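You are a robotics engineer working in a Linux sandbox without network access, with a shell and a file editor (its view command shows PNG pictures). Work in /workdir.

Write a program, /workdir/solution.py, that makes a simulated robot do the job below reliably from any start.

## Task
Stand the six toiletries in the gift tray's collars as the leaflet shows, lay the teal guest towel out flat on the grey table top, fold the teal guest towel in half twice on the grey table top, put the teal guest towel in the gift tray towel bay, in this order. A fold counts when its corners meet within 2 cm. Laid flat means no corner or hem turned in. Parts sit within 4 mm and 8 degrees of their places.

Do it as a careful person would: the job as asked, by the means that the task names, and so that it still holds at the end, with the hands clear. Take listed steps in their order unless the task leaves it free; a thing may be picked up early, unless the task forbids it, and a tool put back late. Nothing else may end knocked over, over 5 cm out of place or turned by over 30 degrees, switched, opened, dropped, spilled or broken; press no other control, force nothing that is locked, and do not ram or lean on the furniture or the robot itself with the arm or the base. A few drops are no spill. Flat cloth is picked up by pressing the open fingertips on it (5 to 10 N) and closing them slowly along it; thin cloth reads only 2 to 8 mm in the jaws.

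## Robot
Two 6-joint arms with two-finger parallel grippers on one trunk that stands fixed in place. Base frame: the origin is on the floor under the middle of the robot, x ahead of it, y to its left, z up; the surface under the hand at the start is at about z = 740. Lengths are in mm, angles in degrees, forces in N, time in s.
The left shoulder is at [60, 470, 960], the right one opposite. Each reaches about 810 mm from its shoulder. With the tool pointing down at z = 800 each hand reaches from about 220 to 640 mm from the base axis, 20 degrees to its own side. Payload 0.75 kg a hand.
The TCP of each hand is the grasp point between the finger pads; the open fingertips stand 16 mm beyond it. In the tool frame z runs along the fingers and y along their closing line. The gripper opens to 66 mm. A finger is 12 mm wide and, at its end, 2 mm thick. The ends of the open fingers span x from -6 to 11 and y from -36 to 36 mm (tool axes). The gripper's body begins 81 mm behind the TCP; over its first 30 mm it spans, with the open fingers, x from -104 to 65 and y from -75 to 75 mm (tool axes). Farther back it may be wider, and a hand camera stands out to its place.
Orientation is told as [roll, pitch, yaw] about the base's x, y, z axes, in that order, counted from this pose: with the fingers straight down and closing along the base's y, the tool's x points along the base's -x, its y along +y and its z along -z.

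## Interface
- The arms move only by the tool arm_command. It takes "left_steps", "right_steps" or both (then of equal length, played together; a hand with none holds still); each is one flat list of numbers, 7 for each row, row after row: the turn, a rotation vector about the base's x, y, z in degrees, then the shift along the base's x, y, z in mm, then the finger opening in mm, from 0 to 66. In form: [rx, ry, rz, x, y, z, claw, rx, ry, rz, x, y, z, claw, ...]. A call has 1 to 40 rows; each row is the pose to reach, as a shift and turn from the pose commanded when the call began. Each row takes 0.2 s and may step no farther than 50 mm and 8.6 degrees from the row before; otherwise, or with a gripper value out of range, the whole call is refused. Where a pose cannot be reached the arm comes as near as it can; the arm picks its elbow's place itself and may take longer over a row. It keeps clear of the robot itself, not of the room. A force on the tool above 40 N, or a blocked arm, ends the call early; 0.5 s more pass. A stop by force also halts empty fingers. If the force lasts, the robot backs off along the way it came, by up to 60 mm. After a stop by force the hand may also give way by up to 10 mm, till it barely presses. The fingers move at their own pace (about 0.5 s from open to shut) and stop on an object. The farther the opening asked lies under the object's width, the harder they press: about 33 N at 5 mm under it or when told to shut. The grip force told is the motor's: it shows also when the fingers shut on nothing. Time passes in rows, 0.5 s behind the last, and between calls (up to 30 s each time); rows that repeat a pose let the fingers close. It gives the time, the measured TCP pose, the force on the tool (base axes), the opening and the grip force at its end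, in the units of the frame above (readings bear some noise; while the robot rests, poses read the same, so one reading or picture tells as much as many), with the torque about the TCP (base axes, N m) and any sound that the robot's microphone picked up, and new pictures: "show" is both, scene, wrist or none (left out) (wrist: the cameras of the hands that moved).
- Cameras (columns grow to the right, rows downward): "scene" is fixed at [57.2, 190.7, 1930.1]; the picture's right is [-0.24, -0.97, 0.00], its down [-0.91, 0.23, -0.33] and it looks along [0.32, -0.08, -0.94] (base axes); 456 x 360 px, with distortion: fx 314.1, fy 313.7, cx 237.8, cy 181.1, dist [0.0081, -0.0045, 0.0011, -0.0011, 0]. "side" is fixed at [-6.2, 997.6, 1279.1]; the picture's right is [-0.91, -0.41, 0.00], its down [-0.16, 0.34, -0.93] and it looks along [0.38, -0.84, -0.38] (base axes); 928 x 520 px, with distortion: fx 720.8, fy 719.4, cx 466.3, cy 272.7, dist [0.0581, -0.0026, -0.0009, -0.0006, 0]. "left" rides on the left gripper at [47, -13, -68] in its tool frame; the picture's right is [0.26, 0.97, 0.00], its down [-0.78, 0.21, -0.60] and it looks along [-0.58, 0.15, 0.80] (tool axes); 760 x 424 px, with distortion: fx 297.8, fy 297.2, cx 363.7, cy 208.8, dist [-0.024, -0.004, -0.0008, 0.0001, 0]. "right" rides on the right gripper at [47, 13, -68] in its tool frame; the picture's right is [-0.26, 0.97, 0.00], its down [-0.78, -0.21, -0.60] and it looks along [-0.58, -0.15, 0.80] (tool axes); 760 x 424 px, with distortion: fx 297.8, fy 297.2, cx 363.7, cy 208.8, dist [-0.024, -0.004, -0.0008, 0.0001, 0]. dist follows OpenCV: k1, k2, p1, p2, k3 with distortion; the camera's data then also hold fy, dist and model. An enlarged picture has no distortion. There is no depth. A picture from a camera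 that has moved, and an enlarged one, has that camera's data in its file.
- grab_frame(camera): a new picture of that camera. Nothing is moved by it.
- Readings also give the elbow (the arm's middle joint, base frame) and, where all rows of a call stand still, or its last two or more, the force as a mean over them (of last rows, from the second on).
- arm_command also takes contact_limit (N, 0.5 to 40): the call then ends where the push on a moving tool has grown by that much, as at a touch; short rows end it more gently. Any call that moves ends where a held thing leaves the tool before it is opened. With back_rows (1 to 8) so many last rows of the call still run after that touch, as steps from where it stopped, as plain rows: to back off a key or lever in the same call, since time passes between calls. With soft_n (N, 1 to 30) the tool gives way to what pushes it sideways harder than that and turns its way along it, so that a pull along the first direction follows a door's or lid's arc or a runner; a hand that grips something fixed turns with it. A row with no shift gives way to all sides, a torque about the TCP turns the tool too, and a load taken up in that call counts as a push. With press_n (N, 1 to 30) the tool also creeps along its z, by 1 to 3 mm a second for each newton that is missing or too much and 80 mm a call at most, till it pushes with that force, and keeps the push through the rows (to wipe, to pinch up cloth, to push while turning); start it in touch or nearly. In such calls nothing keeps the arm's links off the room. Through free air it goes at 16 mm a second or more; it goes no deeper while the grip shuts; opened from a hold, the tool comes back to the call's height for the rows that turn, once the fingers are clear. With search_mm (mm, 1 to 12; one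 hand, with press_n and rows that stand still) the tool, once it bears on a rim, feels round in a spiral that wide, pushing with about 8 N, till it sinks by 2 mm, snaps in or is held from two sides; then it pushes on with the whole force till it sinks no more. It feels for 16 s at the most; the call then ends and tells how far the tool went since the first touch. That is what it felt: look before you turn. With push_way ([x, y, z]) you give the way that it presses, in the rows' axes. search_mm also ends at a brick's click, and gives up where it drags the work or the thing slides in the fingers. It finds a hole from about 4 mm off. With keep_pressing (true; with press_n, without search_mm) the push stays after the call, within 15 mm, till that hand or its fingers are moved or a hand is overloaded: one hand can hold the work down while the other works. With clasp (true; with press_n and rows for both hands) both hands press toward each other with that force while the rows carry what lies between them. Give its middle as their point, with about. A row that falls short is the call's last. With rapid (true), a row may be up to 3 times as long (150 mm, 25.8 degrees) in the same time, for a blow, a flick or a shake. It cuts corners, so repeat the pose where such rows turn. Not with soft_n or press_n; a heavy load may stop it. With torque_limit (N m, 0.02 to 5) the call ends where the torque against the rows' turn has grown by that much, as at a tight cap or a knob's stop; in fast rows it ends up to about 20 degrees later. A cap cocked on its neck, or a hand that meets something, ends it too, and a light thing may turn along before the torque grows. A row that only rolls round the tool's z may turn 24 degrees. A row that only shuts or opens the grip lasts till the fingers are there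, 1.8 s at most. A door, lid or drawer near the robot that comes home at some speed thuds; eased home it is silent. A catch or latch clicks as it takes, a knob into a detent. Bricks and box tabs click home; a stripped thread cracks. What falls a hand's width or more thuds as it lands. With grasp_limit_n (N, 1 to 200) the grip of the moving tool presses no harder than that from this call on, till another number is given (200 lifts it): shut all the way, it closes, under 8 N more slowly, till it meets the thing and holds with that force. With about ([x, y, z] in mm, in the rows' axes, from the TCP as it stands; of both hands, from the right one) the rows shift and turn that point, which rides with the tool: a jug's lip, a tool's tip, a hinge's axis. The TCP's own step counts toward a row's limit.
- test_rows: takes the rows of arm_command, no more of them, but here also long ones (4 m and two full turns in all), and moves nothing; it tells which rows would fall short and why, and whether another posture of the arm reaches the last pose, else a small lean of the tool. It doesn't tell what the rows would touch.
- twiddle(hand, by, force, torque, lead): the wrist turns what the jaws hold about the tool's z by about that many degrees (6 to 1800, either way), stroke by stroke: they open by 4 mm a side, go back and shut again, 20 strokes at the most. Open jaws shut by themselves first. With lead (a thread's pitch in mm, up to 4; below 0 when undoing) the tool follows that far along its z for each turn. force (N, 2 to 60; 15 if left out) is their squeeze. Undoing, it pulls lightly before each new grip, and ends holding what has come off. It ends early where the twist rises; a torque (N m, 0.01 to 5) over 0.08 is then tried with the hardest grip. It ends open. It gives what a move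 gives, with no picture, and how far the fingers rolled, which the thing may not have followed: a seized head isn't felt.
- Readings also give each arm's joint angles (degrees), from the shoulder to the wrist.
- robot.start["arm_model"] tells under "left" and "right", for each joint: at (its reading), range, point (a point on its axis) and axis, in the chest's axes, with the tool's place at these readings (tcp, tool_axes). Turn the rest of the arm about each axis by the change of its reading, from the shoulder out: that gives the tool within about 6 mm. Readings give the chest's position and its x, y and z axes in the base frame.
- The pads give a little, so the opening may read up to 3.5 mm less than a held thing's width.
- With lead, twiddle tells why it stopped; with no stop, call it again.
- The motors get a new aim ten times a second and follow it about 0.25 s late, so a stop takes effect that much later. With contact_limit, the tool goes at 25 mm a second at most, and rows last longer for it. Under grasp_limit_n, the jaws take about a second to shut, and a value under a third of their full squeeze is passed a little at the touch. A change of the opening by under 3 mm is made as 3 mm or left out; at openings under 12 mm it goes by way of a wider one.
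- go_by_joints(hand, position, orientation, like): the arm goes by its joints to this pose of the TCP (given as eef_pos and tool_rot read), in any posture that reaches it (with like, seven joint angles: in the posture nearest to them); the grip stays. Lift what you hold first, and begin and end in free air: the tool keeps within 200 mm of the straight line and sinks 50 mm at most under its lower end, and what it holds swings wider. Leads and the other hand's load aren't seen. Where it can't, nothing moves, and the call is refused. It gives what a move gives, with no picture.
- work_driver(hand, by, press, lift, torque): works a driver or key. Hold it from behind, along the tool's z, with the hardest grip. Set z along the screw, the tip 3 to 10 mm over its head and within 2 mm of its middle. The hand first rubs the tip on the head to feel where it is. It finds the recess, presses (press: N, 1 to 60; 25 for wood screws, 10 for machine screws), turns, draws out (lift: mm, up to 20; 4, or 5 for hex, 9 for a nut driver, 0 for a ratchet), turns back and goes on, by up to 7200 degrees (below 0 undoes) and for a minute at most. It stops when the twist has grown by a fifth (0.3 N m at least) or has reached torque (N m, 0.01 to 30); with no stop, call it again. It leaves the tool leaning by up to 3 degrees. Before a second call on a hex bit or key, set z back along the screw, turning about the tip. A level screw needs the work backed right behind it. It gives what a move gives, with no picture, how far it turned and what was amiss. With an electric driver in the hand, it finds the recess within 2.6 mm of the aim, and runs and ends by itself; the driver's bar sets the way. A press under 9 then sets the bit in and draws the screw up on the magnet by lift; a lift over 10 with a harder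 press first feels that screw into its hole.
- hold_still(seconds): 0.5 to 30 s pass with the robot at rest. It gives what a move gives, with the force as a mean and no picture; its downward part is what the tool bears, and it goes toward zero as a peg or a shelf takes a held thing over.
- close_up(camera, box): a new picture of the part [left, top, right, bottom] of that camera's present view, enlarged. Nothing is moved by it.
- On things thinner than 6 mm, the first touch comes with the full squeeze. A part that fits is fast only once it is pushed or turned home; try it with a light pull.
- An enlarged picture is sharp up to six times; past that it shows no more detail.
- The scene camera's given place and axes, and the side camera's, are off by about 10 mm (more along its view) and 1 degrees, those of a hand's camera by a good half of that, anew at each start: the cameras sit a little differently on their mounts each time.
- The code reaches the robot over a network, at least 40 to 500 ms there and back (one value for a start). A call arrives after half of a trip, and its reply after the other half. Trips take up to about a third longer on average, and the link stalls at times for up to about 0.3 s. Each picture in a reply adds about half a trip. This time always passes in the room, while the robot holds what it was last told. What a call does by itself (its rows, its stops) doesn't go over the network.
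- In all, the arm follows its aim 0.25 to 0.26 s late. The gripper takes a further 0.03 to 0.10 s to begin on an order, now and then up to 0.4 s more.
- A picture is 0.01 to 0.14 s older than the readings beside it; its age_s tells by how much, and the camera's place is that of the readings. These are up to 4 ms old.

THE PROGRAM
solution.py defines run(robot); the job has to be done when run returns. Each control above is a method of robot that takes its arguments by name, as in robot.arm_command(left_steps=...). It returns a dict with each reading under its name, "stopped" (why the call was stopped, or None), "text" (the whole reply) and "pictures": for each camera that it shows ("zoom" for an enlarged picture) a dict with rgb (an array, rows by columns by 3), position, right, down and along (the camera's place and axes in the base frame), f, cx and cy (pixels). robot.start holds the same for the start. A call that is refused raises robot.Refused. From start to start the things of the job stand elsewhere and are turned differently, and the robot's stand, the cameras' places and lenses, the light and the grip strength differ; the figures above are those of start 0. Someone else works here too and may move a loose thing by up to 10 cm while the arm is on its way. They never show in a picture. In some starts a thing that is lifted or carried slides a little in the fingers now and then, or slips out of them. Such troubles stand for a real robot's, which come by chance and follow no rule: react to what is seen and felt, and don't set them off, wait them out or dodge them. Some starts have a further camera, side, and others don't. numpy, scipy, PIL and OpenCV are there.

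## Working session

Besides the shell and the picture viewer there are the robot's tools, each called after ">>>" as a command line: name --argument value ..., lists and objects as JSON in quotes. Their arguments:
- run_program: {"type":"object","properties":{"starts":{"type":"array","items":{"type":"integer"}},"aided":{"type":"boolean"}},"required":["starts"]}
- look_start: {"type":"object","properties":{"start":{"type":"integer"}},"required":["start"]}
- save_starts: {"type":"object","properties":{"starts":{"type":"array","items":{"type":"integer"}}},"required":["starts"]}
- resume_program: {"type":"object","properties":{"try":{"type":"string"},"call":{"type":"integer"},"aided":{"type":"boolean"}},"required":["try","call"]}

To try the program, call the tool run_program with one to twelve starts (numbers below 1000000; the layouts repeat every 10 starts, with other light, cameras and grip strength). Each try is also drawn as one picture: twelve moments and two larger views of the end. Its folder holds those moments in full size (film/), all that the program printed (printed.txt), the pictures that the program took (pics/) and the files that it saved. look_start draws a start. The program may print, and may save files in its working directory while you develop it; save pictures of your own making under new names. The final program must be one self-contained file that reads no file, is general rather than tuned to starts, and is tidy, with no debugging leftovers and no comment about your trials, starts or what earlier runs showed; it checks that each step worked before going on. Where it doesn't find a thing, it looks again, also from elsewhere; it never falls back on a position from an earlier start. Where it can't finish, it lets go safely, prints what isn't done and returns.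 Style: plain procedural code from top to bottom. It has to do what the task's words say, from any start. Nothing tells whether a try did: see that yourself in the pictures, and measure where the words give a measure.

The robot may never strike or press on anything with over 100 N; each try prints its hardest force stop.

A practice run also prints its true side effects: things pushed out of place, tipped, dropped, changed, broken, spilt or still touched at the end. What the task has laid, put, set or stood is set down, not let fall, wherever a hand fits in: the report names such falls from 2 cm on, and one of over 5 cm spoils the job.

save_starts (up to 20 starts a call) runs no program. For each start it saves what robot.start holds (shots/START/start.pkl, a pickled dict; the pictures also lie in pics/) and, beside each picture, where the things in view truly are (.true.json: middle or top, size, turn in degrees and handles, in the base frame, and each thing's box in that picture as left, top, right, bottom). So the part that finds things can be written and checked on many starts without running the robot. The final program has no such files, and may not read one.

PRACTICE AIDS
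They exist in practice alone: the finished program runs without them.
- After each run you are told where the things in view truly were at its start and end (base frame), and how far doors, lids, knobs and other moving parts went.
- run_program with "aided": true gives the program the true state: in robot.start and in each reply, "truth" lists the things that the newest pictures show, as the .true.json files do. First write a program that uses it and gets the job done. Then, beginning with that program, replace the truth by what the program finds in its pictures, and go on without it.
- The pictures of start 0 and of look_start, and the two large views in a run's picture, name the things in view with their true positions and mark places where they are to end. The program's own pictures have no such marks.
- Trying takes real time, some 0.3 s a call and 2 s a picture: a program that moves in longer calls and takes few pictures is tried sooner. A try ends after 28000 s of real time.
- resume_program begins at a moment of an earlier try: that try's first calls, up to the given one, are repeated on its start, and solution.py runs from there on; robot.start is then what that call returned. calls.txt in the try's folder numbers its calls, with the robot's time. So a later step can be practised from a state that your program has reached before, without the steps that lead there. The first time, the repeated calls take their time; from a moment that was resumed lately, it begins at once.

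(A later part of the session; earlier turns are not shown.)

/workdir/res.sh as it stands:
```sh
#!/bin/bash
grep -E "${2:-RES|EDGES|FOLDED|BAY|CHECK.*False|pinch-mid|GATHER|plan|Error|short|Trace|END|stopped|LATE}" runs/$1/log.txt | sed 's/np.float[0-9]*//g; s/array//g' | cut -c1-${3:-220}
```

>>> run_program --starts '[40,41,42,43,44,45,46,47,48,49,53,57]' --aided true

```text
start 40: the program ran to its end; ended at 977 s after 561 calls; force stops 0; side effects: none; picture: runs/076_start40/film.png
truly, at the start (base frame, mm): small shower gel bottle middle [404.0, 226.0, 783.0], turned 6.0 degrees; small bath foam bottle middle [337.0, 403.0, 783.0], turned -108.0 degrees; rose soap carton middle [345.0, 283.0, 775.0], turned -160.0 degrees; body butter jar middle [664.0, 196.0, 760.0], turned 5.0 degrees; lip balm stick middle [549.0, 191.0, 773.0], turned -90.0 degrees; bath oil vial middle [565.0, 140.0, 772.0], turned -149.0 degrees; teal guest towel middle [350.0, -66.0, 762.0], its own corners [[333.0, 12.0, 743.0], [299.0, -99.0, 747.0], [292.0, -217.0, 749.0], [383.0, 17.0, 746.0]], 25% lying open; grey table top top [528.0, -100.0, 740.0], turned 90.0 degrees; gift tray towel bay top [328.0, -410.0, 746.0], turned 90.0 degrees; gift tray middle [363.0, -410.0, 755.0], turned -90.0 degrees; gift set leaflet middle [665.0, -140.0, 873.0], turned -96.0 degrees; folded orange t-shirt middle [369.0, 1030.0, 791.0], turned -90.0 degrees; folded orange t-shirt middle [370.0, 1025.0, 771.0], turned -89.0 degrees
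truly, at the end (base frame, mm): small shower gel bottle middle [467.0, -295.0, 789.0], turned -9.0 degrees; small bath foam bottle middle [468.0, -336.0, 789.0], turned -152.0 degrees; rose soap carton middle [468.0, -390.0, 781.0], turned 91.0 degrees; body butter jar middle [469.0, -449.0, 766.0], turned -84.0 degrees; lip balm stick middle [469.0, -492.0, 779.0], turned -167.0 degrees; bath oil vial middle [469.0, -523.0, 778.0], turned 121.0 degrees; teal guest towel middle [323.0, -410.0, 758.0], its own corners [[390.0, -314.0, 759.0], [383.0, -329.0, 770.0], [399.0, -335.0, 749.0], [390.0, -317.0, 752.0]], 27% lying open; grey table top top [528.0, -100.0, 740.0], turned 90.0 degrees; gift tray towel bay top [331.0, -409.0, 746.0], turned 90.0 degrees; gift tray middle [366.0, -409.0, 755.0], turned -90.0 degrees
All done.

start 41: the program ran to its end; ended at 923 s after 598 calls; force stops 0; side effects: none; picture: runs/076_start41/film.png
truly, at the start (base frame, mm): small shower gel bottle middle [383.0, 390.0, 783.0], turned 75.0 degrees; small bath foam bottle middle [301.0, 250.0, 783.0], turned -65.0 degrees; rose soap carton middle [551.0, 297.0, 775.0], turned 161.0 degrees; body butter jar middle [328.0, 551.0, 760.0], turned -42.0 degrees; lip balm stick middle [395.0, 243.0, 773.0], turned -49.0 degrees; bath oil vial middle [421.0, 338.0, 772.0], turned -77.0 degrees; teal guest towel middle [494.0, 59.0, 763.0], its own corners [[453.0, 135.0, 743.0], [442.0, 30.0, 743.0], [499.0, -85.0, 743.0], [501.0, 133.0, 751.0]], 22% lying open; grey table top top [578.0, 50.0, 740.0], turned 90.0 degrees; gift tray towel bay top [378.0, -260.0, 746.0], turned 90.0 degrees; gift tray middle [413.0, -260.0, 755.0], turned -90.0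 degrees; gift set leaflet middle [715.0, -3.0, 873.0], turned -100.0 degrees
truly, at the end (base frame, mm): small shower gel bottle middle [512.0, -148.0, 789.0], turned 120.0 degrees; small bath foam bottle middle [512.0, -188.0, 789.0], turned 10.0 degrees; rose soap carton middle [512.0, -242.0, 781.0], turned 90.0 degrees; body butter jar middle [513.0, -300.0, 766.0], turned -163.0 degrees; lip balm stick middle [513.0, -345.0, 779.0], turned -48.0 degrees; bath oil vial middle [512.0, -376.0, 778.0], turned -93.0 degrees; teal guest towel middle [356.0, -260.0, 758.0], its own corners [[442.0, -194.0, 763.0], [426.0, -182.0, 759.0], [421.0, -163.0, 758.0], [423.0, -173.0, 749.0]], 28% lying open; grey table top top [578.0, 50.0, 740.0], turned 90.0 degrees; gift tray towel bay top [376.0, -260.0, 746.0], turned 90.0 degrees; gift tray middle [411.0, -260.0, 755.0], turned -90.0 degrees
All done.

start 42: the program ran to its end; ended at 871 s after 525 calls; force stops 0; side effects: none; picture: runs/076_start42/film.png
truly, at the start (base frame, mm): small shower gel bottle middle [459.0, 267.0, 783.0], turned -23.0 degrees; small bath foam bottle middle [376.0, 422.0, 783.0], turned -178.0 degrees; rose soap carton middle [388.0, 276.0, 775.0], turned 26.0 degrees; body butter jar middle [587.0, 319.0, 760.0], turned -4.0 degrees; lip balm stick middle [432.0, 26.0, 773.0], turned 161.0 degrees; bath oil vial middle [316.0, 249.0, 772.0], turned -89.0 degrees; teal guest towel middle [466.0, -22.0, 765.0], its own corners [[398.0, 113.0, 743.0], [397.0, -35.0, 744.0], [368.0, -99.0, 743.0], [525.0, 55.0, 766.0]], 25% lying open; grey table top top [528.0, -100.0, 740.0], turned 90.0 degrees; gift tray towel bay top [328.0, -410.0, 746.0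], turned 90.0 degrees; gift tray middle [363.0, -410.0, 755.0], turned -90.0 degrees; gift set leaflet middle [743.0, -200.0, 873.0], turned -93.0 degrees
truly, at the end (base frame, mm): small shower gel bottle middle [463.0, -300.0, 789.0], turned -43.0 degrees; small bath foam bottle middle [464.0, -338.0, 789.0], turned 153.0 degrees; rose soap carton middle [464.0, -393.0, 781.0], turned -89.0 degrees; body butter jar middle [464.0, -452.0, 766.0], turned -18.0 degrees; lip balm stick middle [465.0, -496.0, 779.0], turned -169.0 degrees; bath oil vial middle [465.0, -528.0, 778.0], turned -80.0 degrees; teal guest towel middle [439.0, 74.0, 747.0], its own corners [[515.0, 304.0, 751.0], [333.0, 113.0, 749.0], [493.0, -160.0, 756.0], [287.0, 39.0, 743.0]], 55% lying open; grey table top top [528.0, -100.0, 740.0], turned 90.0 degrees; gift tray towel bay top [327.0, -411.0, 746.0], turned 90.0 degrees; gift set leaflet middle [743.0, -200.0, 873.0], turned -93.0 degrees; gift tray middle [362.0, -411.0, 755.0], turned -90.0 degrees; bath bead box middle [798.0, 500.0, 777.0], turned -97.0 degrees

start 43: the program ran to its end; ended at 851 s after 558 calls; force stops 0; side effects: none; picture: runs/076_start43/film.png
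truly, at the start (base frame, mm): small shower gel bottle middle [376.0, 194.0, 783.0], turned -1.0 degrees; small bath foam bottle middle [289.0, 106.0, 783.0], turned 83.0 degrees; rose soap carton middle [463.0, 451.0, 775.0], turned -19.0 degrees; body butter jar middle [371.0, 474.0, 760.0], turned -73.0 degrees; lip balm stick middle [327.0, 321.0, 773.0], turned -27.0 degrees; bath oil vial middle [456.0, 303.0, 772.0], turned -76.0 degrees; teal guest towel middle [413.0, 78.0, 764.0], its own corners [[409.0, 170.0, 743.0], [353.0, 70.0, 743.0], [336.0, -48.0, 745.0], [441.0, 131.0, 785.0]], 23% lying open; grey table top top [528.0, 0.0, 740.0], turned 90.0 degrees; gift tray towel bay top [328.0, -310.0, 746.0], turned 90.0 degrees; gift tray middle [363.0, -310.0, 755.0], turned -90.0 degrees
truly, at the end (base frame, mm): small shower gel bottle middle [461.0, -199.0, 789.0], turned 43.0 degrees; small bath foam bottle middle [461.0, -239.0, 789.0], turned 97.0 degrees; rose soap carton middle [462.0, -292.0, 781.0], turned -90.0 degrees; body butter jar middle [461.0, -352.0, 766.0], turned -118.0 degrees; lip balm stick middle [462.0, -395.0, 779.0], turned -42.0 degrees; bath oil vial middle [461.0, -427.0, 778.0], turned -59.0 degrees; teal guest towel middle [449.0, 163.0, 747.0], its own corners [[325.0, 219.0, 745.0], [500.0, 387.0, 743.0], [294.0, 104.0, 743.0], [518.0, -65.0, 753.0]], 55% lying open; grey table top top [528.0, 0.0, 740.0], turned 90.0 degrees; gift tray towel bay top [325.0, -311.0, 746.0], turned 90.0 degrees; gift set leaflet middle [766.0, -139.0, 873.0], turned -87.0 degrees; gift tray middle [360.0, -311.0, 755.0], turned -90.0 degrees; bath bead box middle [798.0, 600.0, 777.0], turned -97.0 degrees

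start 44: the program ran to its end; ended at 895 s after 519 calls; force stops 0; side effects: none; picture: runs/076_start44/film.png
truly, at the start (base frame, mm): small shower gel bottle middle [235.0, 135.0, 783.0], turned 0.0 degrees; small bath foam bottle middle [358.0, 194.0, 783.0], turned -62.0 degrees; rose soap carton middle [485.0, 322.0, 775.0], turned -39.0 degrees; body butter jar middle [384.0, 310.0, 760.0], turned 85.0 degrees; lip balm stick middle [307.0, 203.0, 773.0], turned -31.0 degrees; bath oil vial middle [424.0, 175.0, 772.0], turned 145.0 degrees; teal guest towel middle [437.0, -62.0, 763.0], its own corners [[453.0, 15.0, 743.0], [384.0, -62.0, 743.0], [354.0, -191.0, 746.0], [492.0, 0.0, 776.0]], 23% lying open; grey table top top [528.0, -100.0, 740.0], turned 90.0 degrees; gift tray towel bay top [328.0, -410.0, 746.0], turned 90.0 degrees; gift set leaflet middle [630.0, -201.0, 873.0], turned -92.0 degrees; gift tray middle [363.0, -410.0, 755.0], turned -90.0 degrees
truly, at the end (base frame, mm): small shower gel bottle middle [466.0, -297.0, 789.0], turned -30.0 degrees; small bath foam bottle middle [466.0, -337.0, 789.0], turned -75.0 degrees; rose soap carton middle [466.0, -391.0, 781.0], turned -91.0 degrees; body butter jar middle [466.0, -449.0, 766.0], turned 81.0 degrees; lip balm stick middle [466.0, -494.0, 779.0], turned -16.0 degrees; bath oil vial middle [466.0, -525.0, 778.0], turned 129.0 degrees; teal guest towel middle [413.0, 83.0, 746.0], its own corners [[491.0, 315.0, 748.0], [285.0, 108.0, 746.0], [471.0, -144.0, 745.0], [257.0, 51.0, 746.0]], 57% lying open; grey table top top [528.0, -100.0, 740.0], turned 90.0 degrees; gift tray towel bay top [329.0, -409.0, 746.0], turned 90.0 degrees; gift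 set leaflet middle [630.0, -201.0, 873.0], turned -92.0 degrees; gift tray middle [364.0, -409.0, 755.0], turned -90.0 degrees; bath bead box middle [798.0, 500.0, 777.0], turned -97.0 degrees

start 45: the program ran to its end; ended at 803 s after 495 calls; force stops 0; side effects: none; picture: runs/076_start45/film.png
truly, at the start (base frame, mm): small shower gel bottle middle [331.0, 206.0, 783.0], turned -180.0 degrees; small bath foam bottle middle [604.0, 280.0, 783.0], turned 174.0 degrees; rose soap carton middle [248.0, 127.0, 775.0], turned -129.0 degrees; body butter jar middle [405.0, 505.0, 760.0], turned 37.0 degrees; lip balm stick middle [470.0, 314.0, 773.0], turned -5.0 degrees; bath oil vial middle [388.0, 397.0, 772.0], turned -114.0 degrees; teal guest towel middle [426.0, 37.0, 763.0], its own corners [[430.0, 118.0, 743.0], [364.0, 31.0, 743.0], [350.0, -80.0, 743.0], [460.0, 94.0, 767.0]], 24% lying open; grey table top top [528.0, 0.0, 740.0], turned 90.0 degrees; gift tray towel bay top [328.0, -310.0, 746.0], turned 90.0 degrees; gift tray middle [363.0, -310.0, 755.0], turned -90.0 degrees; gift set leaflet middle [632.0, -94.0, 873.0], turned -86.0 degrees
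truly, at the end (base frame, mm): small shower gel bottle middle [462.0, -197.0, 789.0], turned -165.0 degrees; small bath foam bottle middle [463.0, -236.0, 789.0], turned 160.0 degrees; rose soap carton middle [463.0, -291.0, 781.0], turned -90.0 degrees; body butter jar middle [463.0, -349.0, 766.0], turned 9.0 degrees; lip balm stick middle [464.0, -393.0, 779.0], turned -50.0 degrees; bath oil vial middle [464.0, -424.0, 778.0], turned -128.0 degrees; teal guest towel middle [327.0, 68.0, 750.0], its own corners [[295.0, 136.0, 743.0], [220.0, 257.0, 743.0], [226.0, -27.0, 743.0], [484.0, -87.0, 747.0]], 63% lying open; grey table top top [528.0, 0.0, 740.0], turned 90.0 degrees; gift tray towel bay top [327.0, -310.0, 746.0], turned 91.0 degrees; gift tray middle [362.0, -310.0, 755.0], turned -89.0 degrees; gift set leaflet middle [632.0, -94.0, 873.0], turned -86.0 degrees

start 46: the program ran to its end; ended at 861 s after 495 calls; force stops 0; side effects: guest towel on the floor; picture: runs/076_start46/film.png
truly, at the start (base frame, mm): small shower gel bottle middle [350.0, 229.0, 783.0], turned -61.0 degrees; small bath foam bottle middle [420.0, 474.0, 783.0], turned -28.0 degrees; rose soap carton middle [550.0, 139.0, 775.0], turned -123.0 degrees; body butter jar middle [353.0, 147.0, 760.0], turned 10.0 degrees; lip balm stick middle [657.0, 324.0, 773.0], turned -133.0 degrees; bath oil vial middle [437.0, 264.0, 772.0], turned 11.0 degrees; teal guest towel middle [467.0, 1.0, 763.0], its own corners [[428.0, 80.0, 743.0], [416.0, -29.0, 743.0], [480.0, -146.0, 744.0], [485.0, 84.0, 751.0]], 22% lying open; grey table top top [628.0, 0.0, 740.0], turned 90.0 degrees; gift tray towel bay top [428.0, -310.0, 746.0], turned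 90.0 degrees; gift tray middle [463.0, -310.0, 755.0], turned -90.0 degrees
truly, at the end (base frame, mm): small shower gel bottle middle [564.0, -196.0, 789.0], turned -46.0 degrees; small bath foam bottle middle [564.0, -236.0, 789.0], turned -57.0 degrees; rose soap carton middle [564.0, -290.0, 781.0], turned -90.0 degrees; body butter jar middle [565.0, -349.0, 766.0], turned 40.0 degrees; lip balm stick middle [565.0, -392.0, 779.0], turned -149.0 degrees; bath oil vial middle [564.0, -424.0, 778.0], turned 9.0 degrees; teal guest towel middle [255.0, 107.0, 21.0], its own corners [[282.0, 282.0, 9.0], [329.0, 271.0, 3.0], [347.0, -62.0, 5.0], [265.0, -61.0, 22.0]], 45% lying open; grey table top top [628.0, 0.0, 740.0], turned 90.0 degrees; gift tray towel bay top [427.0, -308.0, 746.0], turned 90.0 degrees; gift tray middle [462.0, -308.0, 755.0], turned -90.0 degrees
Stopped: the towel is nowhere to be seen
Not done: lay the towel out flat; fold the towel in half; fold the towel in half again; put the towel in its bay

start 47: the program ran to its end; ended at 846 s after 456 calls; force stops 0; side effects: none; picture: runs/076_start47/film.png
truly, at the start (base frame, mm): small shower gel bottle middle [601.0, 364.0, 783.0], turned 160.0 degrees; small bath foam bottle middle [347.0, 56.0, 783.0], turned -140.0 degrees; rose soap carton middle [392.0, 288.0, 775.0], turned -168.0 degrees; body butter jar middle [484.0, 290.0, 760.0], turned -180.0 degrees; lip balm stick middle [403.0, 89.0, 773.0], turned -122.0 degrees; bath oil vial middle [569.0, 123.0, 772.0], turned -107.0 degrees; teal guest towel middle [491.0, 12.0, 763.0], its own corners [[491.0, 92.0, 743.0], [435.0, 4.0, 743.0], [422.0, -125.0, 748.0], [542.0, 89.0, 748.0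]], 23% lying open; grey table top top [578.0, -50.0, 740.0], turned 90.0 degrees; gift tray towel bay top [378.0, -360.0, 746.0], turned 90.0 degrees; gift set leaflet middle [747.0, -27.0, 873.0], turned -77.0 degrees; gift tray middle [413.0, -360.0, 755.0], turned -90.0 degrees
truly, at the end (base frame, mm): small shower gel bottle middle [512.0, -249.0, 789.0], turned 173.0 degrees; small bath foam bottle middle [513.0, -288.0, 789.0], turned -114.0 degrees; rose soap carton middle [512.0, -341.0, 781.0], turned 90.0 degrees; body butter jar middle [512.0, -402.0, 766.0], turned 134.0 degrees; lip balm stick middle [512.0, -444.0, 779.0], turned -97.0 degrees; bath oil vial middle [511.0, -476.0, 778.0], turned -110.0 degrees; teal guest towel middle [377.0, 96.0, 743.0], its own corners [[234.0, 275.0, 745.0], [525.0, 272.0, 745.0], [515.0, -84.0, 743.0], [225.0, -76.0, 743.0]], 100% lying open; grey table top top [578.0, -50.0, 740.0], turned 90.0 degrees; gift tray towel bay top [375.0, -360.0, 746.0], turned 90.0 degrees; gift tray middle [410.0, -360.0, 755.0], turned -90.0 degrees

start 48: the program ran to its end; ended at 830 s after 530 calls; force stops 0; side effects: none; picture: runs/076_start48/film.png
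truly, at the start (base frame, mm): small shower gel bottle middle [365.0, 186.0, 783.0], turned 171.0 degrees; small bath foam bottle middle [486.0, 189.0, 783.0], turned 138.0 degrees; rose soap carton middle [456.0, 260.0, 775.0], turned -11.0 degrees; body butter jar middle [483.0, 16.0, 760.0], turned 115.0 degrees; lip balm stick middle [462.0, 317.0, 773.0], turned 52.0 degrees; bath oil vial middle [294.0, 125.0, 772.0], turned 94.0 degrees; teal guest towel middle [362.0, -147.0, 764.0], its own corners [[359.0, -67.0, 743.0], [306.0, -154.0, 743.0], [308.0, -286.0, 743.0], [415.0, -75.0, 753.0]], 23% lying open; grey table top top [528.0, -150.0, 740.0], turned 90.0 degrees; gift tray towel bay top [328.0, -460.0, 746.0], turned 90.0 degrees; gift tray middle [363.0, -460.0, 755.0], turned -90.0 degrees; gift set leaflet middle [708.0, -93.0, 873.0], turned -81.0 degrees
truly, at the end (base frame, mm): small shower gel bottle middle [462.0, -351.0, 789.0], turned -172.0 degrees; small bath foam bottle middle [462.0, -391.0, 789.0], turned 169.0 degrees; rose soap carton middle [462.0, -444.0, 781.0], turned -90.0 degrees; body butter jar middle [461.0, -504.0, 766.0], turned 157.0 degrees; lip balm stick middle [461.0, -547.0, 779.0], turned 6.0 degrees; bath oil vial middle [463.0, -579.0, 778.0], turned 113.0 degrees; teal guest towel middle [308.0, -461.0, 758.0], its own corners [[388.0, -391.0, 766.0], [379.0, -385.0, 761.0], [371.0, -361.0, 756.0], [378.0, -373.0, 750.0]], 28% lying open; grey table top top [528.0, -150.0, 740.0], turned 90.0 degrees; gift tray towel bay top [325.0, -462.0, 746.0], turned 90.0 degrees; gift tray middle [360.0, -462.0, 755.0], turned -90.0 degrees
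All done.

start 49: the program ran to its end; ended at 781 s after 447 calls; force stops 0; side effects: none; picture: runs/076_start49/film.png
truly, at the start (base frame, mm): small shower gel bottle middle [323.0, 174.0, 783.0], turned -100.0 degrees; small bath foam bottle middle [418.0, 210.0, 783.0], turned 65.0 degrees; rose soap carton middle [560.0, 125.0, 775.0], turned 84.0 degrees; body butter jar middle [418.0, 56.0, 760.0], turned 114.0 degrees; lip balm stick middle [387.0, -16.0, 773.0], turned 167.0 degrees; bath oil vial middle [488.0, 65.0, 772.0], turned 116.0 degrees; teal guest towel middle [510.0, -163.0, 763.0], its own corners [[491.0, -81.0, 743.0], [454.0, -178.0, 743.0], [457.0, -306.0, 749.0], [539.0, -93.0, 750.0]], 23% lying open; grey table top top [578.0, -150.0, 740.0], turned 90.0 degrees; gift tray towel bay top [378.0, -460.0, 746.0], turned 90.0 degrees; gift tray middle [413.0, -460.0, 755.0], turned -90.0 degrees; gift set leaflet middle [804.0, -147.0, 873.0], turned -87.0 degrees
truly, at the end (base frame, mm): small shower gel bottle middle [512.0, -348.0, 789.0], turned -84.0 degrees; small bath foam bottle middle [512.0, -388.0, 789.0], turned 33.0 degrees; rose soap carton middle [512.0, -441.0, 781.0], turned 90.0 degrees; body butter jar middle [512.0, -501.0, 766.0], turned 159.0 degrees; lip balm stick middle [512.0, -544.0, 779.0], turned -164.0 degrees; bath oil vial middle [511.0, -575.0, 778.0], turned 162.0 degrees; teal guest towel middle [438.0, 112.0, 747.0], its own corners [[510.0, -116.0, 752.0], [300.0, 67.0, 749.0], [514.0, 338.0, 753.0], [292.0, 151.0, 745.0]], 55% lying open; grey table top top [578.0, -150.0, 740.0], turned 90.0 degrees; gift tray towel bay top [375.0, -459.0, 746.0], turned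 90.0 degrees; gift set leaflet middle [804.0, -147.0, 873.0], turned -87.0 degrees; bath bead box middle [848.0, 450.0, 777.0], turned -97.0 degrees; gift tray middle [410.0, -459.0, 755.0], turned -90.0 degrees

start 53: the program ran to its end; ended at 831 s after 505 calls; force stops 0; side effects: none; picture: runs/076_start53/film.png
truly, at the start (base frame, mm): small shower gel bottle middle [376.0, 195.0, 783.0], turned -1.0 degrees; small bath foam bottle middle [289.0, 106.0, 783.0], turned 83.0 degrees; rose soap carton middle [463.0, 451.0, 775.0], turned -19.0 degrees; body butter jar middle [370.0, 474.0, 760.0], turned -73.0 degrees; lip balm stick middle [327.0, 321.0, 773.0], turned -27.0 degrees; bath oil vial middle [456.0, 304.0, 772.0], turned -76.0 degrees; teal guest towel middle [413.0, 78.0, 764.0], its own corners [[409.0, 171.0, 743.0], [353.0, 70.0, 743.0], [336.0, -48.0, 745.0], [441.0, 131.0, 785.0]], 23% lying open; grey table top top [528.0, 0.0, 740.0], turned 90.0 degrees; gift tray towel bay top [328.0, -310.0, 746.0], turned 90.0 degrees; gift tray middle [363.0, -310.0, 755.0], turned -90.0 degrees
truly, at the end (base frame, mm): small shower gel bottle middle [467.0, -197.0, 789.0], turned 59.0 degrees; small bath foam bottle middle [467.0, -237.0, 789.0], turned 113.0 degrees; rose soap carton middle [466.0, -291.0, 781.0], turned -89.0 degrees; body butter jar middle [467.0, -351.0, 766.0], turned -103.0 degrees; lip balm stick middle [466.0, -394.0, 779.0], turned -26.0 degrees; bath oil vial middle [467.0, -425.0, 778.0], turned -62.0 degrees; teal guest towel middle [355.0, 95.0, 746.0], its own corners [[512.0, 263.0, 743.0], [220.0, 231.0, 743.0], [220.0, -70.0, 749.0], [455.0, -59.0, 754.0]], 84% lying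 open; grey table top top [528.0, 0.0, 740.0], turned 90.0 degrees; gift tray towel bay top [329.0, -310.0, 746.0], turned 90.0 degrees; gift tray middle [364.0, -310.0, 755.0], turned -90.0 degrees

start 57: the program ran to its end; ended at 761 s after 473 calls; force stops 0; side effects: none; picture: runs/076_start57/film.png
truly, at the start (base frame, mm): small shower gel bottle middle [601.0, 364.0, 783.0], turned 160.0 degrees; small bath foam bottle middle [347.0, 56.0, 783.0], turned -140.0 degrees; rose soap carton middle [392.0, 289.0, 775.0], turned -168.0 degrees; body butter jar middle [484.0, 291.0, 760.0], turned -180.0 degrees; lip balm stick middle [403.0, 89.0, 773.0], turned -122.0 degrees; bath oil vial middle [569.0, 124.0, 772.0], turned -107.0 degrees; teal guest towel middle [491.0, 12.0, 763.0], its own corners [[491.0, 93.0, 743.0], [435.0, 4.0, 743.0], [422.0, -124.0, 748.0], [542.0, 89.0, 748.0]], 23% lying open; grey table top top [578.0, -50.0, 740.0], turned 90.0 degrees; gift tray towel bay top [378.0, -360.0, 746.0], turned 90.0 degrees; gift tray middle [413.0, -360.0, 755.0], turned -90.0 degrees
truly, at the end (base frame, mm): small shower gel bottle middle [517.0, -247.0, 789.0], turned 174.0 degrees; small bath foam bottle middle [517.0, -287.0, 789.0], turned -110.0 degrees; rose soap carton middle [517.0, -341.0, 781.0], turned 90.0 degrees; body butter jar middle [517.0, -401.0, 766.0], turned 166.0 degrees; lip balm stick middle [517.0, -444.0, 779.0], turned -92.0 degrees; bath oil vial middle [517.0, -474.0, 778.0], turned -77.0 degrees; teal guest towel middle [454.0, 77.0, 747.0], its own corners [[365.0, 11.0, 743.0], [439.0, -148.0, 745.0], [339.0, 161.0, 743.0], [519.0, 297.0, 743.0]], 58% lying open; grey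 table top top [578.0, -50.0, 740.0], turned 90.0 degrees; gift tray towel bay top [380.0, -359.0, 746.0], turned 90.0 degrees; gift set leaflet middle [747.0, -27.0, 873.0], turned -77.0 degrees; gift tray middle [415.0, -359.0, 755.0], turned -90.0 degrees; bath bead box middle [848.0, 550.0, 777.0], turned -97.0 degrees
```

```bash
cd /workdir; for r in runs/076_*; do echo "== $r"; grep -E "===== flatten|RES0|RESH|RES1|RES2|RES3|FOLDED|RESULT (fold|put|lies)|FORCED|LATE|END|Error|no view|RESdragged" $r/log.txt | sed 's/\[(.*//; s/np.float[0-9]*//g' | cut -c1-150; done
```

```text
== runs/076_start40
===== flatten {'least': 0}
RES0 461 2597 1.0 [[226, 274, 743], [230, -84, 744], [522, -84, 744], [520, 272, 745]]
RESH 1 left [119. 107.] -12.0 true (-14, [-115.0, 101.0]) 55 4.2
RESH 1 right [121. 125.] 4.0 true (11, [-114.0, 125.0]) 45 4.3
RESULT fold_once True 481 2773
FOLDED 1 True [ 8.1 10.4] 1.02 0.93 1
RES1 far-near [-12.  -1.] [-1.  0.] z [743. 743. 751. 751.]
RESH 2 left [135. 134.] -1.0 true (2, 0, [[59, -127, 11], [60, -129, 3], [64, 131, 3], [52, 131, 11]]) 59 8.4
RESULT fold_again True 507 3002
FOLDED 2 True [ 6.7 16.4] 1.06 0.93 10
RES2 spread 23.0 ABCD [[12, -12, 3], [-2, 4, 6], [-2, 8, 12], [-8, 0, 23]] [380.0, 242.0] []
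RESULT put_in True 538 3212
RESULT lies_in_bay True 541 3220
RES3 spread 22.8 ABCD [[8, -11, 9], [0, 7, 12], [0, 10, 19], [-8, -5, 30]] [390.0, -324.0] []
END 561 3256
== runs/076_start41
===== flatten {'least': 0}
RES0 466 2204 0.99 [[228, 321, 745], [228, -36, 747], [515, -39, 745], [522, 315, 743]]
RESH 1 left [119. 122.] 3.0 true (16, [-107.0, 123.0]) 54 4.8
RESH 1 right [126. 129.] 3.0 true (9, [-117.0, 126.0]) 44 5.1
RESULT fold_once True 487 2407
FOLDED 1 True [7.8 7.4] 1.02 0.95 -1
RES1 far-near [7. 2.] [3. 1.] z [743. 743. 753. 749.]
RESH 2 left [147. 132.] -15.0 true (-13, -26, [[68, -138, 13], [66, -150, 3], [70, 122, 3], [77, 123, 9]]) 58 8.7
RESdragged spread 360.5 ABCD [[-6, -171, 13], [-8, -183, 3], [4, 176, 3], [10, 177, 9]] [546.0, 199.0] 
RESULT fold_again False 518 2593
FOLDED 1 True [ 7.3 12.5] 1.03 0.94 -2
RES1 far-near [7. 1.] [ 3. 12.] z [743. 743. 753. 749.]
RESH 2 left [136. 133.] -3.0 true (2, -11, [[75, -127, 12], [73, -139, 3], [77, 121, 3], [84, 122, 9]]) 59 8.4
RESULT fold_again True 545 2834
FOLDED 2 True [16.3 13. ] 1.09 0.92 -3
RES2 spread 30.4 ABCD [[-4, -2, 3], [-8, 13, 11], [0, -3, 13], [13, -9, 18]] [453.0, 225.0] []
RESULT put_in True 575 3004
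RESULT lies_in_bay True 578 3012
RES3 spread 37.4 ABCD [[-5, 5, 9], [-7, 15, 18], [-2, -4, 19], [14, -16, 23]] [428.0, -178.0] []
END 598 3043
== runs/076_start42
===== flatten {'least': 0}
LATE
END 525 2876
== runs/076_start43
===== flatten {'least': 0}
LATE
END 558 2625
== runs/076_start44
===== flatten {'least': 0}
LATE
END 519 3311
== runs/076_start45
===== flatten {'least': 0}
LATE
END 495 2687
== runs/076_start46
===== flatten {'least': 0}
END 495 2504
== runs/076_start47
===== flatten {'least': 0}
LATE
END 456 2618
== runs/076_start48
===== flatten {'least': 0}
RES0 396 1670 1.0 [[223, 277, 743], [227, -74, 743], [519, -73, 743], [515, 286, 743]]
RESH 1 left [120. 123.] 3.0 true (0, [-114.0, 115.0]) 56 3.8
RESH 1 right [128. 127.] -1.0 true (-13, [-127.0, 115.0]) 48 3.8
RESULT fold_once True 417 1940
FOLDED 1 True [4.8 7. ] 0.98 0.93 -1
RES1 far-near [6. 3.] [6. 3.] z [743. 743. 746. 748.]
RESH 2 left [150. 137.] -13.0 true (-10, -19, [[56, -141, 8], [52, -148, 3], [60, 127, 3], [66, 129, 8]]) 60 9.1
RESdragged spread 362.1 ABCD [[-9, -174, 8], [-14, -182, 3], [9, 176, 3], [14, 179, 8]] [537.0, 193.0] 
RESULT fold_again False 448 2109
FOLDED 1 True [ 5.  10.6] 1.01 0.95 -3
RES1 far-near [5. 3.] [5. 8.] z [743. 743. 748. 748.]
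RESH 2 left [142. 136.] -6.0 true (2, -12, [[58, -130, 8], [55, -141, 3], [72, 121, 3], [77, 123, 8]]) 62 8.0
RESULT fold_again True 474 2365
FOLDED 2 True [ 5.8 17.4] 1.07 0.94 -2
RES2 spread 29.8 ABCD [[-1, -2, 3], [-9, 14, 8], [0, -2, 14], [10, -9, 19]] [396.0, 245.0] []
RESULT put_in True 507 2587
RESULT lies_in_bay True 510 2597
RES3 spread 34.5 ABCD [[-1, 4, 10], [-8, 16, 16], [0, -8, 21], [9, -14, 26]] [379.0, -378.0] []
END 530 2634
== runs/076_start49
===== flatten {'least': 0}
LATE
END 447 2842
== runs/076_start53
===== flatten {'least': 0}
LATE
END 505 2762
== runs/076_start57
===== flatten {'least': 0}
LATE
END 473 2740
```

```bash
cd /workdir && for r in runs/076_* runs/073_start3[2359]; do echo "== $r $(grep -B3 -m1 '===== flatten' $r/log.txt | grep -oE 't=[0-9]+ real=[0-9]+' | tail -1) $(grep -oE 't=[0-9]+ real=[0-9]+' $r/log.txt | tail -1)"; awk '/real=/{match($0,/t=[0-9]+ real=[0-9]+/); T=substr($0,RSTART,RLENGTH)} /^SHOW/{sub(/SHOW *\[\[.*\]\] open/,""); print "   ",T,$0} /^   hang/{printf "      h%s/%s o%s\n",$3,$5,$NF} /lifted/{print "      L",$2,$3,$4}' $r/log.txt | tr -d '\n' | sed 's/    t=/\n  t=/g; s/   */ /g' | cut -c1-230; echo; done; nproc; uptime; ps aux --sort=-%cpu | head -4 | cut -c1-200
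```

```text
== runs/076_start40 t=498 real=908 t=977 real=3256

 t=509 real=928 0.25 top 799.0 hems [(121, 4), (155, 14), (100, 16)] h398.0/363 o7.2 L (250, 400) True h326.0/301 o5.3 L (250, 400) True h473.0/416 o4.1 L (378, 360) True
 t=659 real=1785 0.47 top 773.0 hems [(111, 4), (285, 4), (242, 10)] L (171.01265227433302, 360) True
 t=751 real=2423 0.88 top 760.0 hems [(349, 8), (292, 3), (272, 4), (297, 5)] L (253.16981318746087, 360) True
 t=797 real=2593 1.0 top 749.0 hems [(295, 4), (358, 6), (297, 4), (350, 8)]
 t=849 real=2780 0.51 top 764.0 hems [(149, 3), (361, 9), (143, 7), (358, 9)]
 t=909 real=3013 0.26 top 776.0 hems [(130, 7), (188, 12), (148, 4), (186, 9)]

== runs/076_start41 t=425 real=854 t=923 real=3043

 t=435 real=869 0.22 top 807.0 hems [(120, 10), (132, 14), (137, 22)] h350.0/320 o4.1 L (250, 400) True h473.0/434 o4.2 L (378, 360) True
 t=536 real=1442 0.53 top 762.0 hems [(289, 7), (283, 13)] h458.0/388 o3.5 L (378, 360) True
 t=612 real=1791 0.54 top 760.0 hems [(268, 16), (459, 8), (276, 8)] L (205.92032696502085, 360) True
 t=665 real=2037 0.97 top 756.0 hems [(290, 3), (358, 8), (292, 3), (331, 6)] L (256.1799806210549, 360) True
 t=708 real=2201 0.99 top 749.0 hems [(285, 4), (352, 6), (296, 4), (354, 9)]
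 t=758 real=2415 0.52 top 758.0 hems [(152, 5), (359, 6), (147, 2), (353, 7)]
 t=809 real=2606 0.51 top 761.0 hems [(145, 5), (361, 4), (149, 2), (359, 6)]
 t=868 real=2846 0.27 top 772.0 hems [(147, 7), (159, 3), (137, 4), (177, 5)]

== runs/076_start42 t=431 real=878 t=870 real=2876

 t=442 real=897 0.26 top 815.0 hems [(121, 9)] h413.0/393 o7.0 L (np.float64(356.0), 360) True
 t=514 real=1241 0.62 top 771.0 hems [(288, 3), (357, 22)] L (236.91503612794128, 360) True
 t=557 real=1458 0.98 top 766.0 hems [(293, 4), (359, 7), (292, 17), (316, 3)] L (261.2645021224238, 360) True
 t=601 real=1657 0.95 top 767.0 hems [(290, 5), (358, 3), (310, 18)] L (259.86664525454745, 360) True
 t=646 real=1833 0.96 top 768.0 hems [(294, 5), (361, 3), (314, 15)] L (259.8736231019026, 360) True
 t=689 real=2022 0.96 top 768.0 hems [(294, 4), (358, 3), (281, 20), (318, 14)] L (259.4298399122787, 360) True
 t=734 real=2205 0.97 top 768.0 hems [(298, 4), (356, 5), (280, 20), (316, 15)] h419.0/378 o4.7 L (np.float64(362.0), 360) True
 t=808 real=2579 0.53 top 776.0 hems [(419, 16), (238, 3), (290, 8)] L (194.04173102259432, 360) False h473.0/428 o3.2 L (378, 360) True

== runs/076_start43 t=468 real=959 t=850 real=2625

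 t=478 real=975 0.23 top 815.0 hems [(118, 9)] h410.0/410 o8.6 L (np.float64(353.0), 360) True
 t=544 real=1294 0.42 top 772.0 hems [(272, 21), (121, 17), (210, 11)] h473.0/476 o0.0
 t=587 real=1416 0.43 top 772.0 hems [(393, 21), (193, 11)] h449.0/427 o3.8 L (378, 360) True
 t=654 real=1742 0.61 top 766.0 hems [(412, 7), (255, 5), (315, 8)] L (197.48088350879985, 360) True
 t=697 real=1923 0.96 top 766.0 hems [(297, 3), (359, 7), (207, 4), (103, 3), (283, 2)] L (245.61411935938622, 360) True
 t=785 real=2298 0.91 top 767.0 hems [(288, 5), (348, 9), (267, 4), (358, 10)] L (232.06351176101873, 360) False h419.0/374 o3.8 L (np.float64(362.0), 360) True

== runs/076_start44 t=449 real=829 t=895 real=3311

 t=460 real=846 0.23 top 807.0 hems [(121, 5), (127, 12)] h404.0/400 o3.3 L (250, 400) True h410.0/388 o5.9 L (np.float64(353.0), 360) True
 t=569 real=1423 0.35 top 784.0 hems [(272, 13)] h392.0/360 o4.4 L (250, 400) True h470.0/425 o4.1 L (378, 360) True
 t=677 real=2160 0.5 top 777.0 hems [(416, 9), (281, 12), (334, 14)] L (152.38049433146878, 360) True
 t=735 real=2478 0.76 top 762.0 hems [(296, 11), (309, 9), (216, 4)] h389.0/406 o3.3 L (250, 400) True h320.0/307 o6.3 L (250, 400) True h473.0/426 o3.7 L (378, 360) True

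== runs/076_start45 t=478 real=959 t=803 real=2687

 t=489 real=981 0.24 top 809.0 hems [(118, 14)] h398.0/382 o5.3 L (250, 400) True h410.0/382 o4.1 L (np.float64(353.0), 360) True
 t=590 real=1525 0.55 top 764.0 hems [(296, 3), (309, 5)] h416.0/420 o4.4 L (np.float64(359.0), 360) True
 t=680 real=2051 0.65 top 763.0 hems [(210, 20), (372, 9), (145, 4), (346, 9)] h473.0/450 o3.0 L (378, 360) True
 t=749 real=2366 0.49 top 767.0 hems [(432, 14), (242, 14)] L (155.4128065505202, 360) True

== runs/076_start46 t=475 real=939 t=860 real=2504

 t=486 real=961 0.22 top 806.0 hems [(123, 18), (115, 7)] h347.0/322 o4.2 L (250, 400) True h473.0/427 o4.0 L (378, 360) True
 t=602 real=1593 0.55 top 760.0 hems [(441, 14), (281, 6), (283, 4)] L (228.74756133170402, 360) True
 t=648 real=1807 0.87 top 747.0 hems [(243, 2), (358, 8), (247, 3), (344, 4)] L (254.41874322562, 360) True
 t=694 real=1982 0.89 top 748.0 hems [(255, 5), (357, 6), (257, 2), (346, 4)]
 t=713 real=2016 0.89 top 748.0 hems [(254, 3), (355, 7), (257, 2), (346, 4)]
 t=733 real=2049 0.89 top 748.0 hems [(253, 4), (357, 6), (257, 2), (346, 5)]
 t=752 real=2079 0.89 top 748.0 hems [(356, 6), (256, 3), (347, 4), (254, 3)] h473.0/519 o0.0
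 t=794 real=2198 0.86 top 748.0 hems [(255, 2), (359, 5), (248, 5), (342, 9)] L (206.72685327713165, 360) True

== runs/076_start47 t=472 real=913 t=846 real=2618

 t=484 real=932 0.23 top 804.0 hems [(126, 5)] h425.0/393 o3.1 L (np.float64(368.0), 360) True
 t=565 real=1330 0.62 top 767.0 hems [(392, 9), (287, 7), (347, 7)] L (150.31557126355494, 360) True
 t=630 real=1655 0.82 top 774.0 hems [(289, 7), (294, 5), (195, 4)] L (204.66971047069453, 360) True
 t=693 real=1945 0.87 top 759.0 hems [(294, 3), (292, 5), (293, 8), (298, 19)] L (183.09758719013948, 360) True
 t=755 real=2248 0.88 top 772.0 hems [(175, 16), (295, 6), (292, 4), (273, 9)] L (194.0163962751544, 360) True
 t=806 real=2456 0.92 top 763.0 hems [(303, 6), (294, 6), (295, 4), (357, 6)] L (248.7868242444918, 360) True

== runs/076_start48 t=417 real=842 t=830 real=2634

 t=428 real=861 0.23 top 812.0 hems [(108, 11), (147, 16)] h419.0/395 o4.2 L (np.float64(362.0), 360) True
 t=500 real=1198 0.54 top 774.0 hems [(276, 11)] L (231.53083509562885, 360) True
 t=555 real=1486 0.95 top 754.0 hems [(181, 4), (151, 1), (258, 3), (291, 3), (347, 4)] L (246.9246006504029, 360) True
 t=603 real=1666 1.0 top 750.0 hems [(292, 2), (356, 8), (292, 5), (348, 6)]
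 t=658 real=1949 0.5 top 768.0 hems [(134, 7), (355, 12), (132, 3), (347, 6)]
 t=707 real=2121 0.52 top 767.0 hems [(135, 8), (360, 6), (150, 2), (356, 7)]
 t=762 real=2376 0.27 top 773.0 hems [(145, 5), (193, 20), (130, 8), (182, 4)]

== runs/076_start49 t=391 real=767 t=780 real=2842

 t=402 real=786 0.23 top 807.0 hems [(132, 3), (93, 16), (121, 20)] h389.0/363 o6.2 L (250, 400) True h452.0/394 o4.2 L (378, 360) True
 t=520 real=1423 0.4 top 771.0 hems [(174, 16), (424, 15), (170, 12), (202, 2)] L (154.8778690756991, 360) True
 t=601 real=1920 0.33 top 780.0 hems [(171, 9), (325, 8), (143, 5)] h323.0/346 o6.7 L (250, 400) True h473.0/454 o2.2 L (378, 360) True
 t=713 real=2541 0.37 top 784.0 hems [(119, 2), (149, 2), (280, 17)] h419.0/390 o3.5 L (np.float64(362.0), 360) True

== runs/076_start53 t=442 real=866 t=831 real=2762

 t=452 real=883 0.23 top 815.0 hems [(114, 9)] h368.0/374 o2.7 L (250, 400) True h473.0/433 o3.8 L (378, 360) True
 t=559 real=1409 0.51 top 759.0 hems [(193, 15), (440, 12), (291, 4)] L (172.74353594909613, 360) True
 t=603 real=1643 0.81 top 772.0 hems [(290, 7)] h431.0/394 o3.5 L (np.float64(374.0), 360) True
 t=671 real=2010 0.52 top 773.0 hems [(258, 12), (369, 9), (183, 5)] L (173.39038354970444, 360) True
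 t=714 real=2190 0.77 top 773.0 hems [(301, 4), (276, 9), (157, 4), (249, 4)] h473.0/425 o4.1 L (378, 360) True
 t=784 real=2500 0.51 top 775.0 hems [(268, 13), (280, 11)] L (219.51982487041477, 360) True

== runs/076_start57 t=390 real=799 t=761 real=2740

 t=400 real=815 0.23 top 804.0 hems [(128, 4)] h374.0/392 o2.2 L (250, 400) True h425.0/390 o6.0 L (np.float64(368.0), 360) True
 t=502 real=1357 0.44 top 771.0 hems [(429, 14), (306, 8), (283, 6)] L (156.2093958084854, 360) True
 t=555 real=1648 0.85 top 772.0 hems [(315, 3), (295, 4), (307, 18), (247, 4)] h431.0/395 o5.7 L (np.float64(374.0), 360) True
 t=620 real=1988 0.51 top 773.0 hems [(434, 12), (220, 8), (140, 15), (282, 5)] L (169.32435122322568, 360) True
 t=688 real=2372 0.42 top 786.0 hems [(205, 5), (92, 5), (196, 5)] h431.0/403 o4.5 L (np.float64(374.0), 360) True

== runs/073_start32 t=481 real=612 t=828 real=1732

 t=492 real=623 0.26 top 815.0 hems [(120, 9)] h434.0/407 o6.4 L (np.float64(377.0), 360) True
 t=571 real=881 0.5 top 772.0 hems [(431, 20), (288, 3), (339, 19)] L (194.35258237229803, 360) True
 t=615 real=1014 0.97 top 761.0 hems [(295, 4), (357, 10), (289, 4), (327, 3)] L (260.6489012511687, 360) True
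 t=657 real=1130 1.0 top 747.0 hems [(286, 6), (358, 3), (298, 4), (353, 9)]
 t=711 real=1302 0.51 top 760.0 hems [(359, 4), (148, 5), (353, 3), (152, 8)]
 t=773 real=1542 0.26 top 773.0 hems [(141, 6), (188, 15), (140, 4), (177, 3)]

== runs/073_start33 t=458 real=565 t=753 real=1452

 t=468 real=576 0.23 top 815.0 hems [(116, 8), (91, 18)] h416.0/374 o6.6 L (np.float64(359.0), 360) True
 t=540 real=782 0.65 top 772.0 hems [(358, 7), (276, 14), (353, 4)] L (224.78807416395438, 360) True
 t=582 real=903 0.99 top 751.0 hems [(292, 4), (359, 8), (298, 2), (346, 3)]
 t=635 real=1071 0.51 top 768.0 hems [(141, 6), (364, 10), (137, 4), (350, 9)]
 t=695 real=1266 0.28 top 779.0 hems [(146, 6), (194, 18), (135, 4), (185, 4)]

== runs/073_start35 t=445 real=561 t=787 real=1596

 t=455 real=571 0.24 top 809.0 hems [(118, 13)] h383.0/377 o5.2 L (250, 400) True h410.0/395 o4.3 L (np.float64(353.0), 360) True
 t=552 real=879 0.55 top 770.0 hems [(264, 12), (427, 19), (293, 10), (94, 11)] L (223.77621978309898, 360) True
 t=593 real=1002 0.97 top 765.0 hems [(291, 3), (354, 8), (294, 16), (318, 3)] L (251.29964179243188, 360) True
 t=633 real=1110 1.0 top 749.0 hems [(289, 8), (362, 4), (296, 3), (356, 6)]
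 t=675 real=1236 0.52 top 762.0 hems [(146, 8), (351, 9), (146, 5), (361, 9)]
 t=734 real=1431 0.27 top 776.0 hems [(148, 5), (186, 8), (152, 5), (186, 10)]

== runs/073_start39 t=400 real=494 t=836 real=1860

 t=412 real=504 0.23 top 807.0 hems [(131, 3), (94, 15)] h383.0/368 o2.5 L (250, 400) True h470.0/436 o3.5 L (378, 360) True
 t=524 real=821 0.56 top 760.0 hems [(440, 16), (280, 8), (285, 6)] L (201.72667582623006, 360) True
 t=582 real=1030 0.94 top 763.0 hems [(296, 4), (296, 6), (287, 5)] L (190.00237715007395, 360) True
 t=627 real=1165 0.91 top 767.0 hems [(358, 11), (290, 14), (244, 5)] L (259.2924092573813, 360) True
 t=672 real=1283 1.0 top 747.0 hems [(289, 7), (358, 3), (298, 2), (356, 7)]
 t=719 real=1468 0.53 top 756.0 hems [(151, 5), (356, 4), (149, 4), (355, 3)]
 t=777 real=1678 0.28 top 770.0 hems [(146, 8), (153, 2), (135, 8), (184, 5)]

2
 21:32:59 up 19:39,  0 users,  load average: 0.40, 0.16, 0.15
USER       PID %CPU %MEM    VSZ   RSS TTY      STAT START   TIME COMMAND
agent    17300  7.4  0.0   5808  3072 ?        S    21:32   0:00 bash /dev/fd/3
root         1  0.4  0.3  69088 15828 ?        S<Ll 01:53   5:13 /process_api --firecracker-init --addr 0.0.0.0:2024 --max-ws-buffer-size 32768 --block-local-connections --log-vsock-port 5002 --contro
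```

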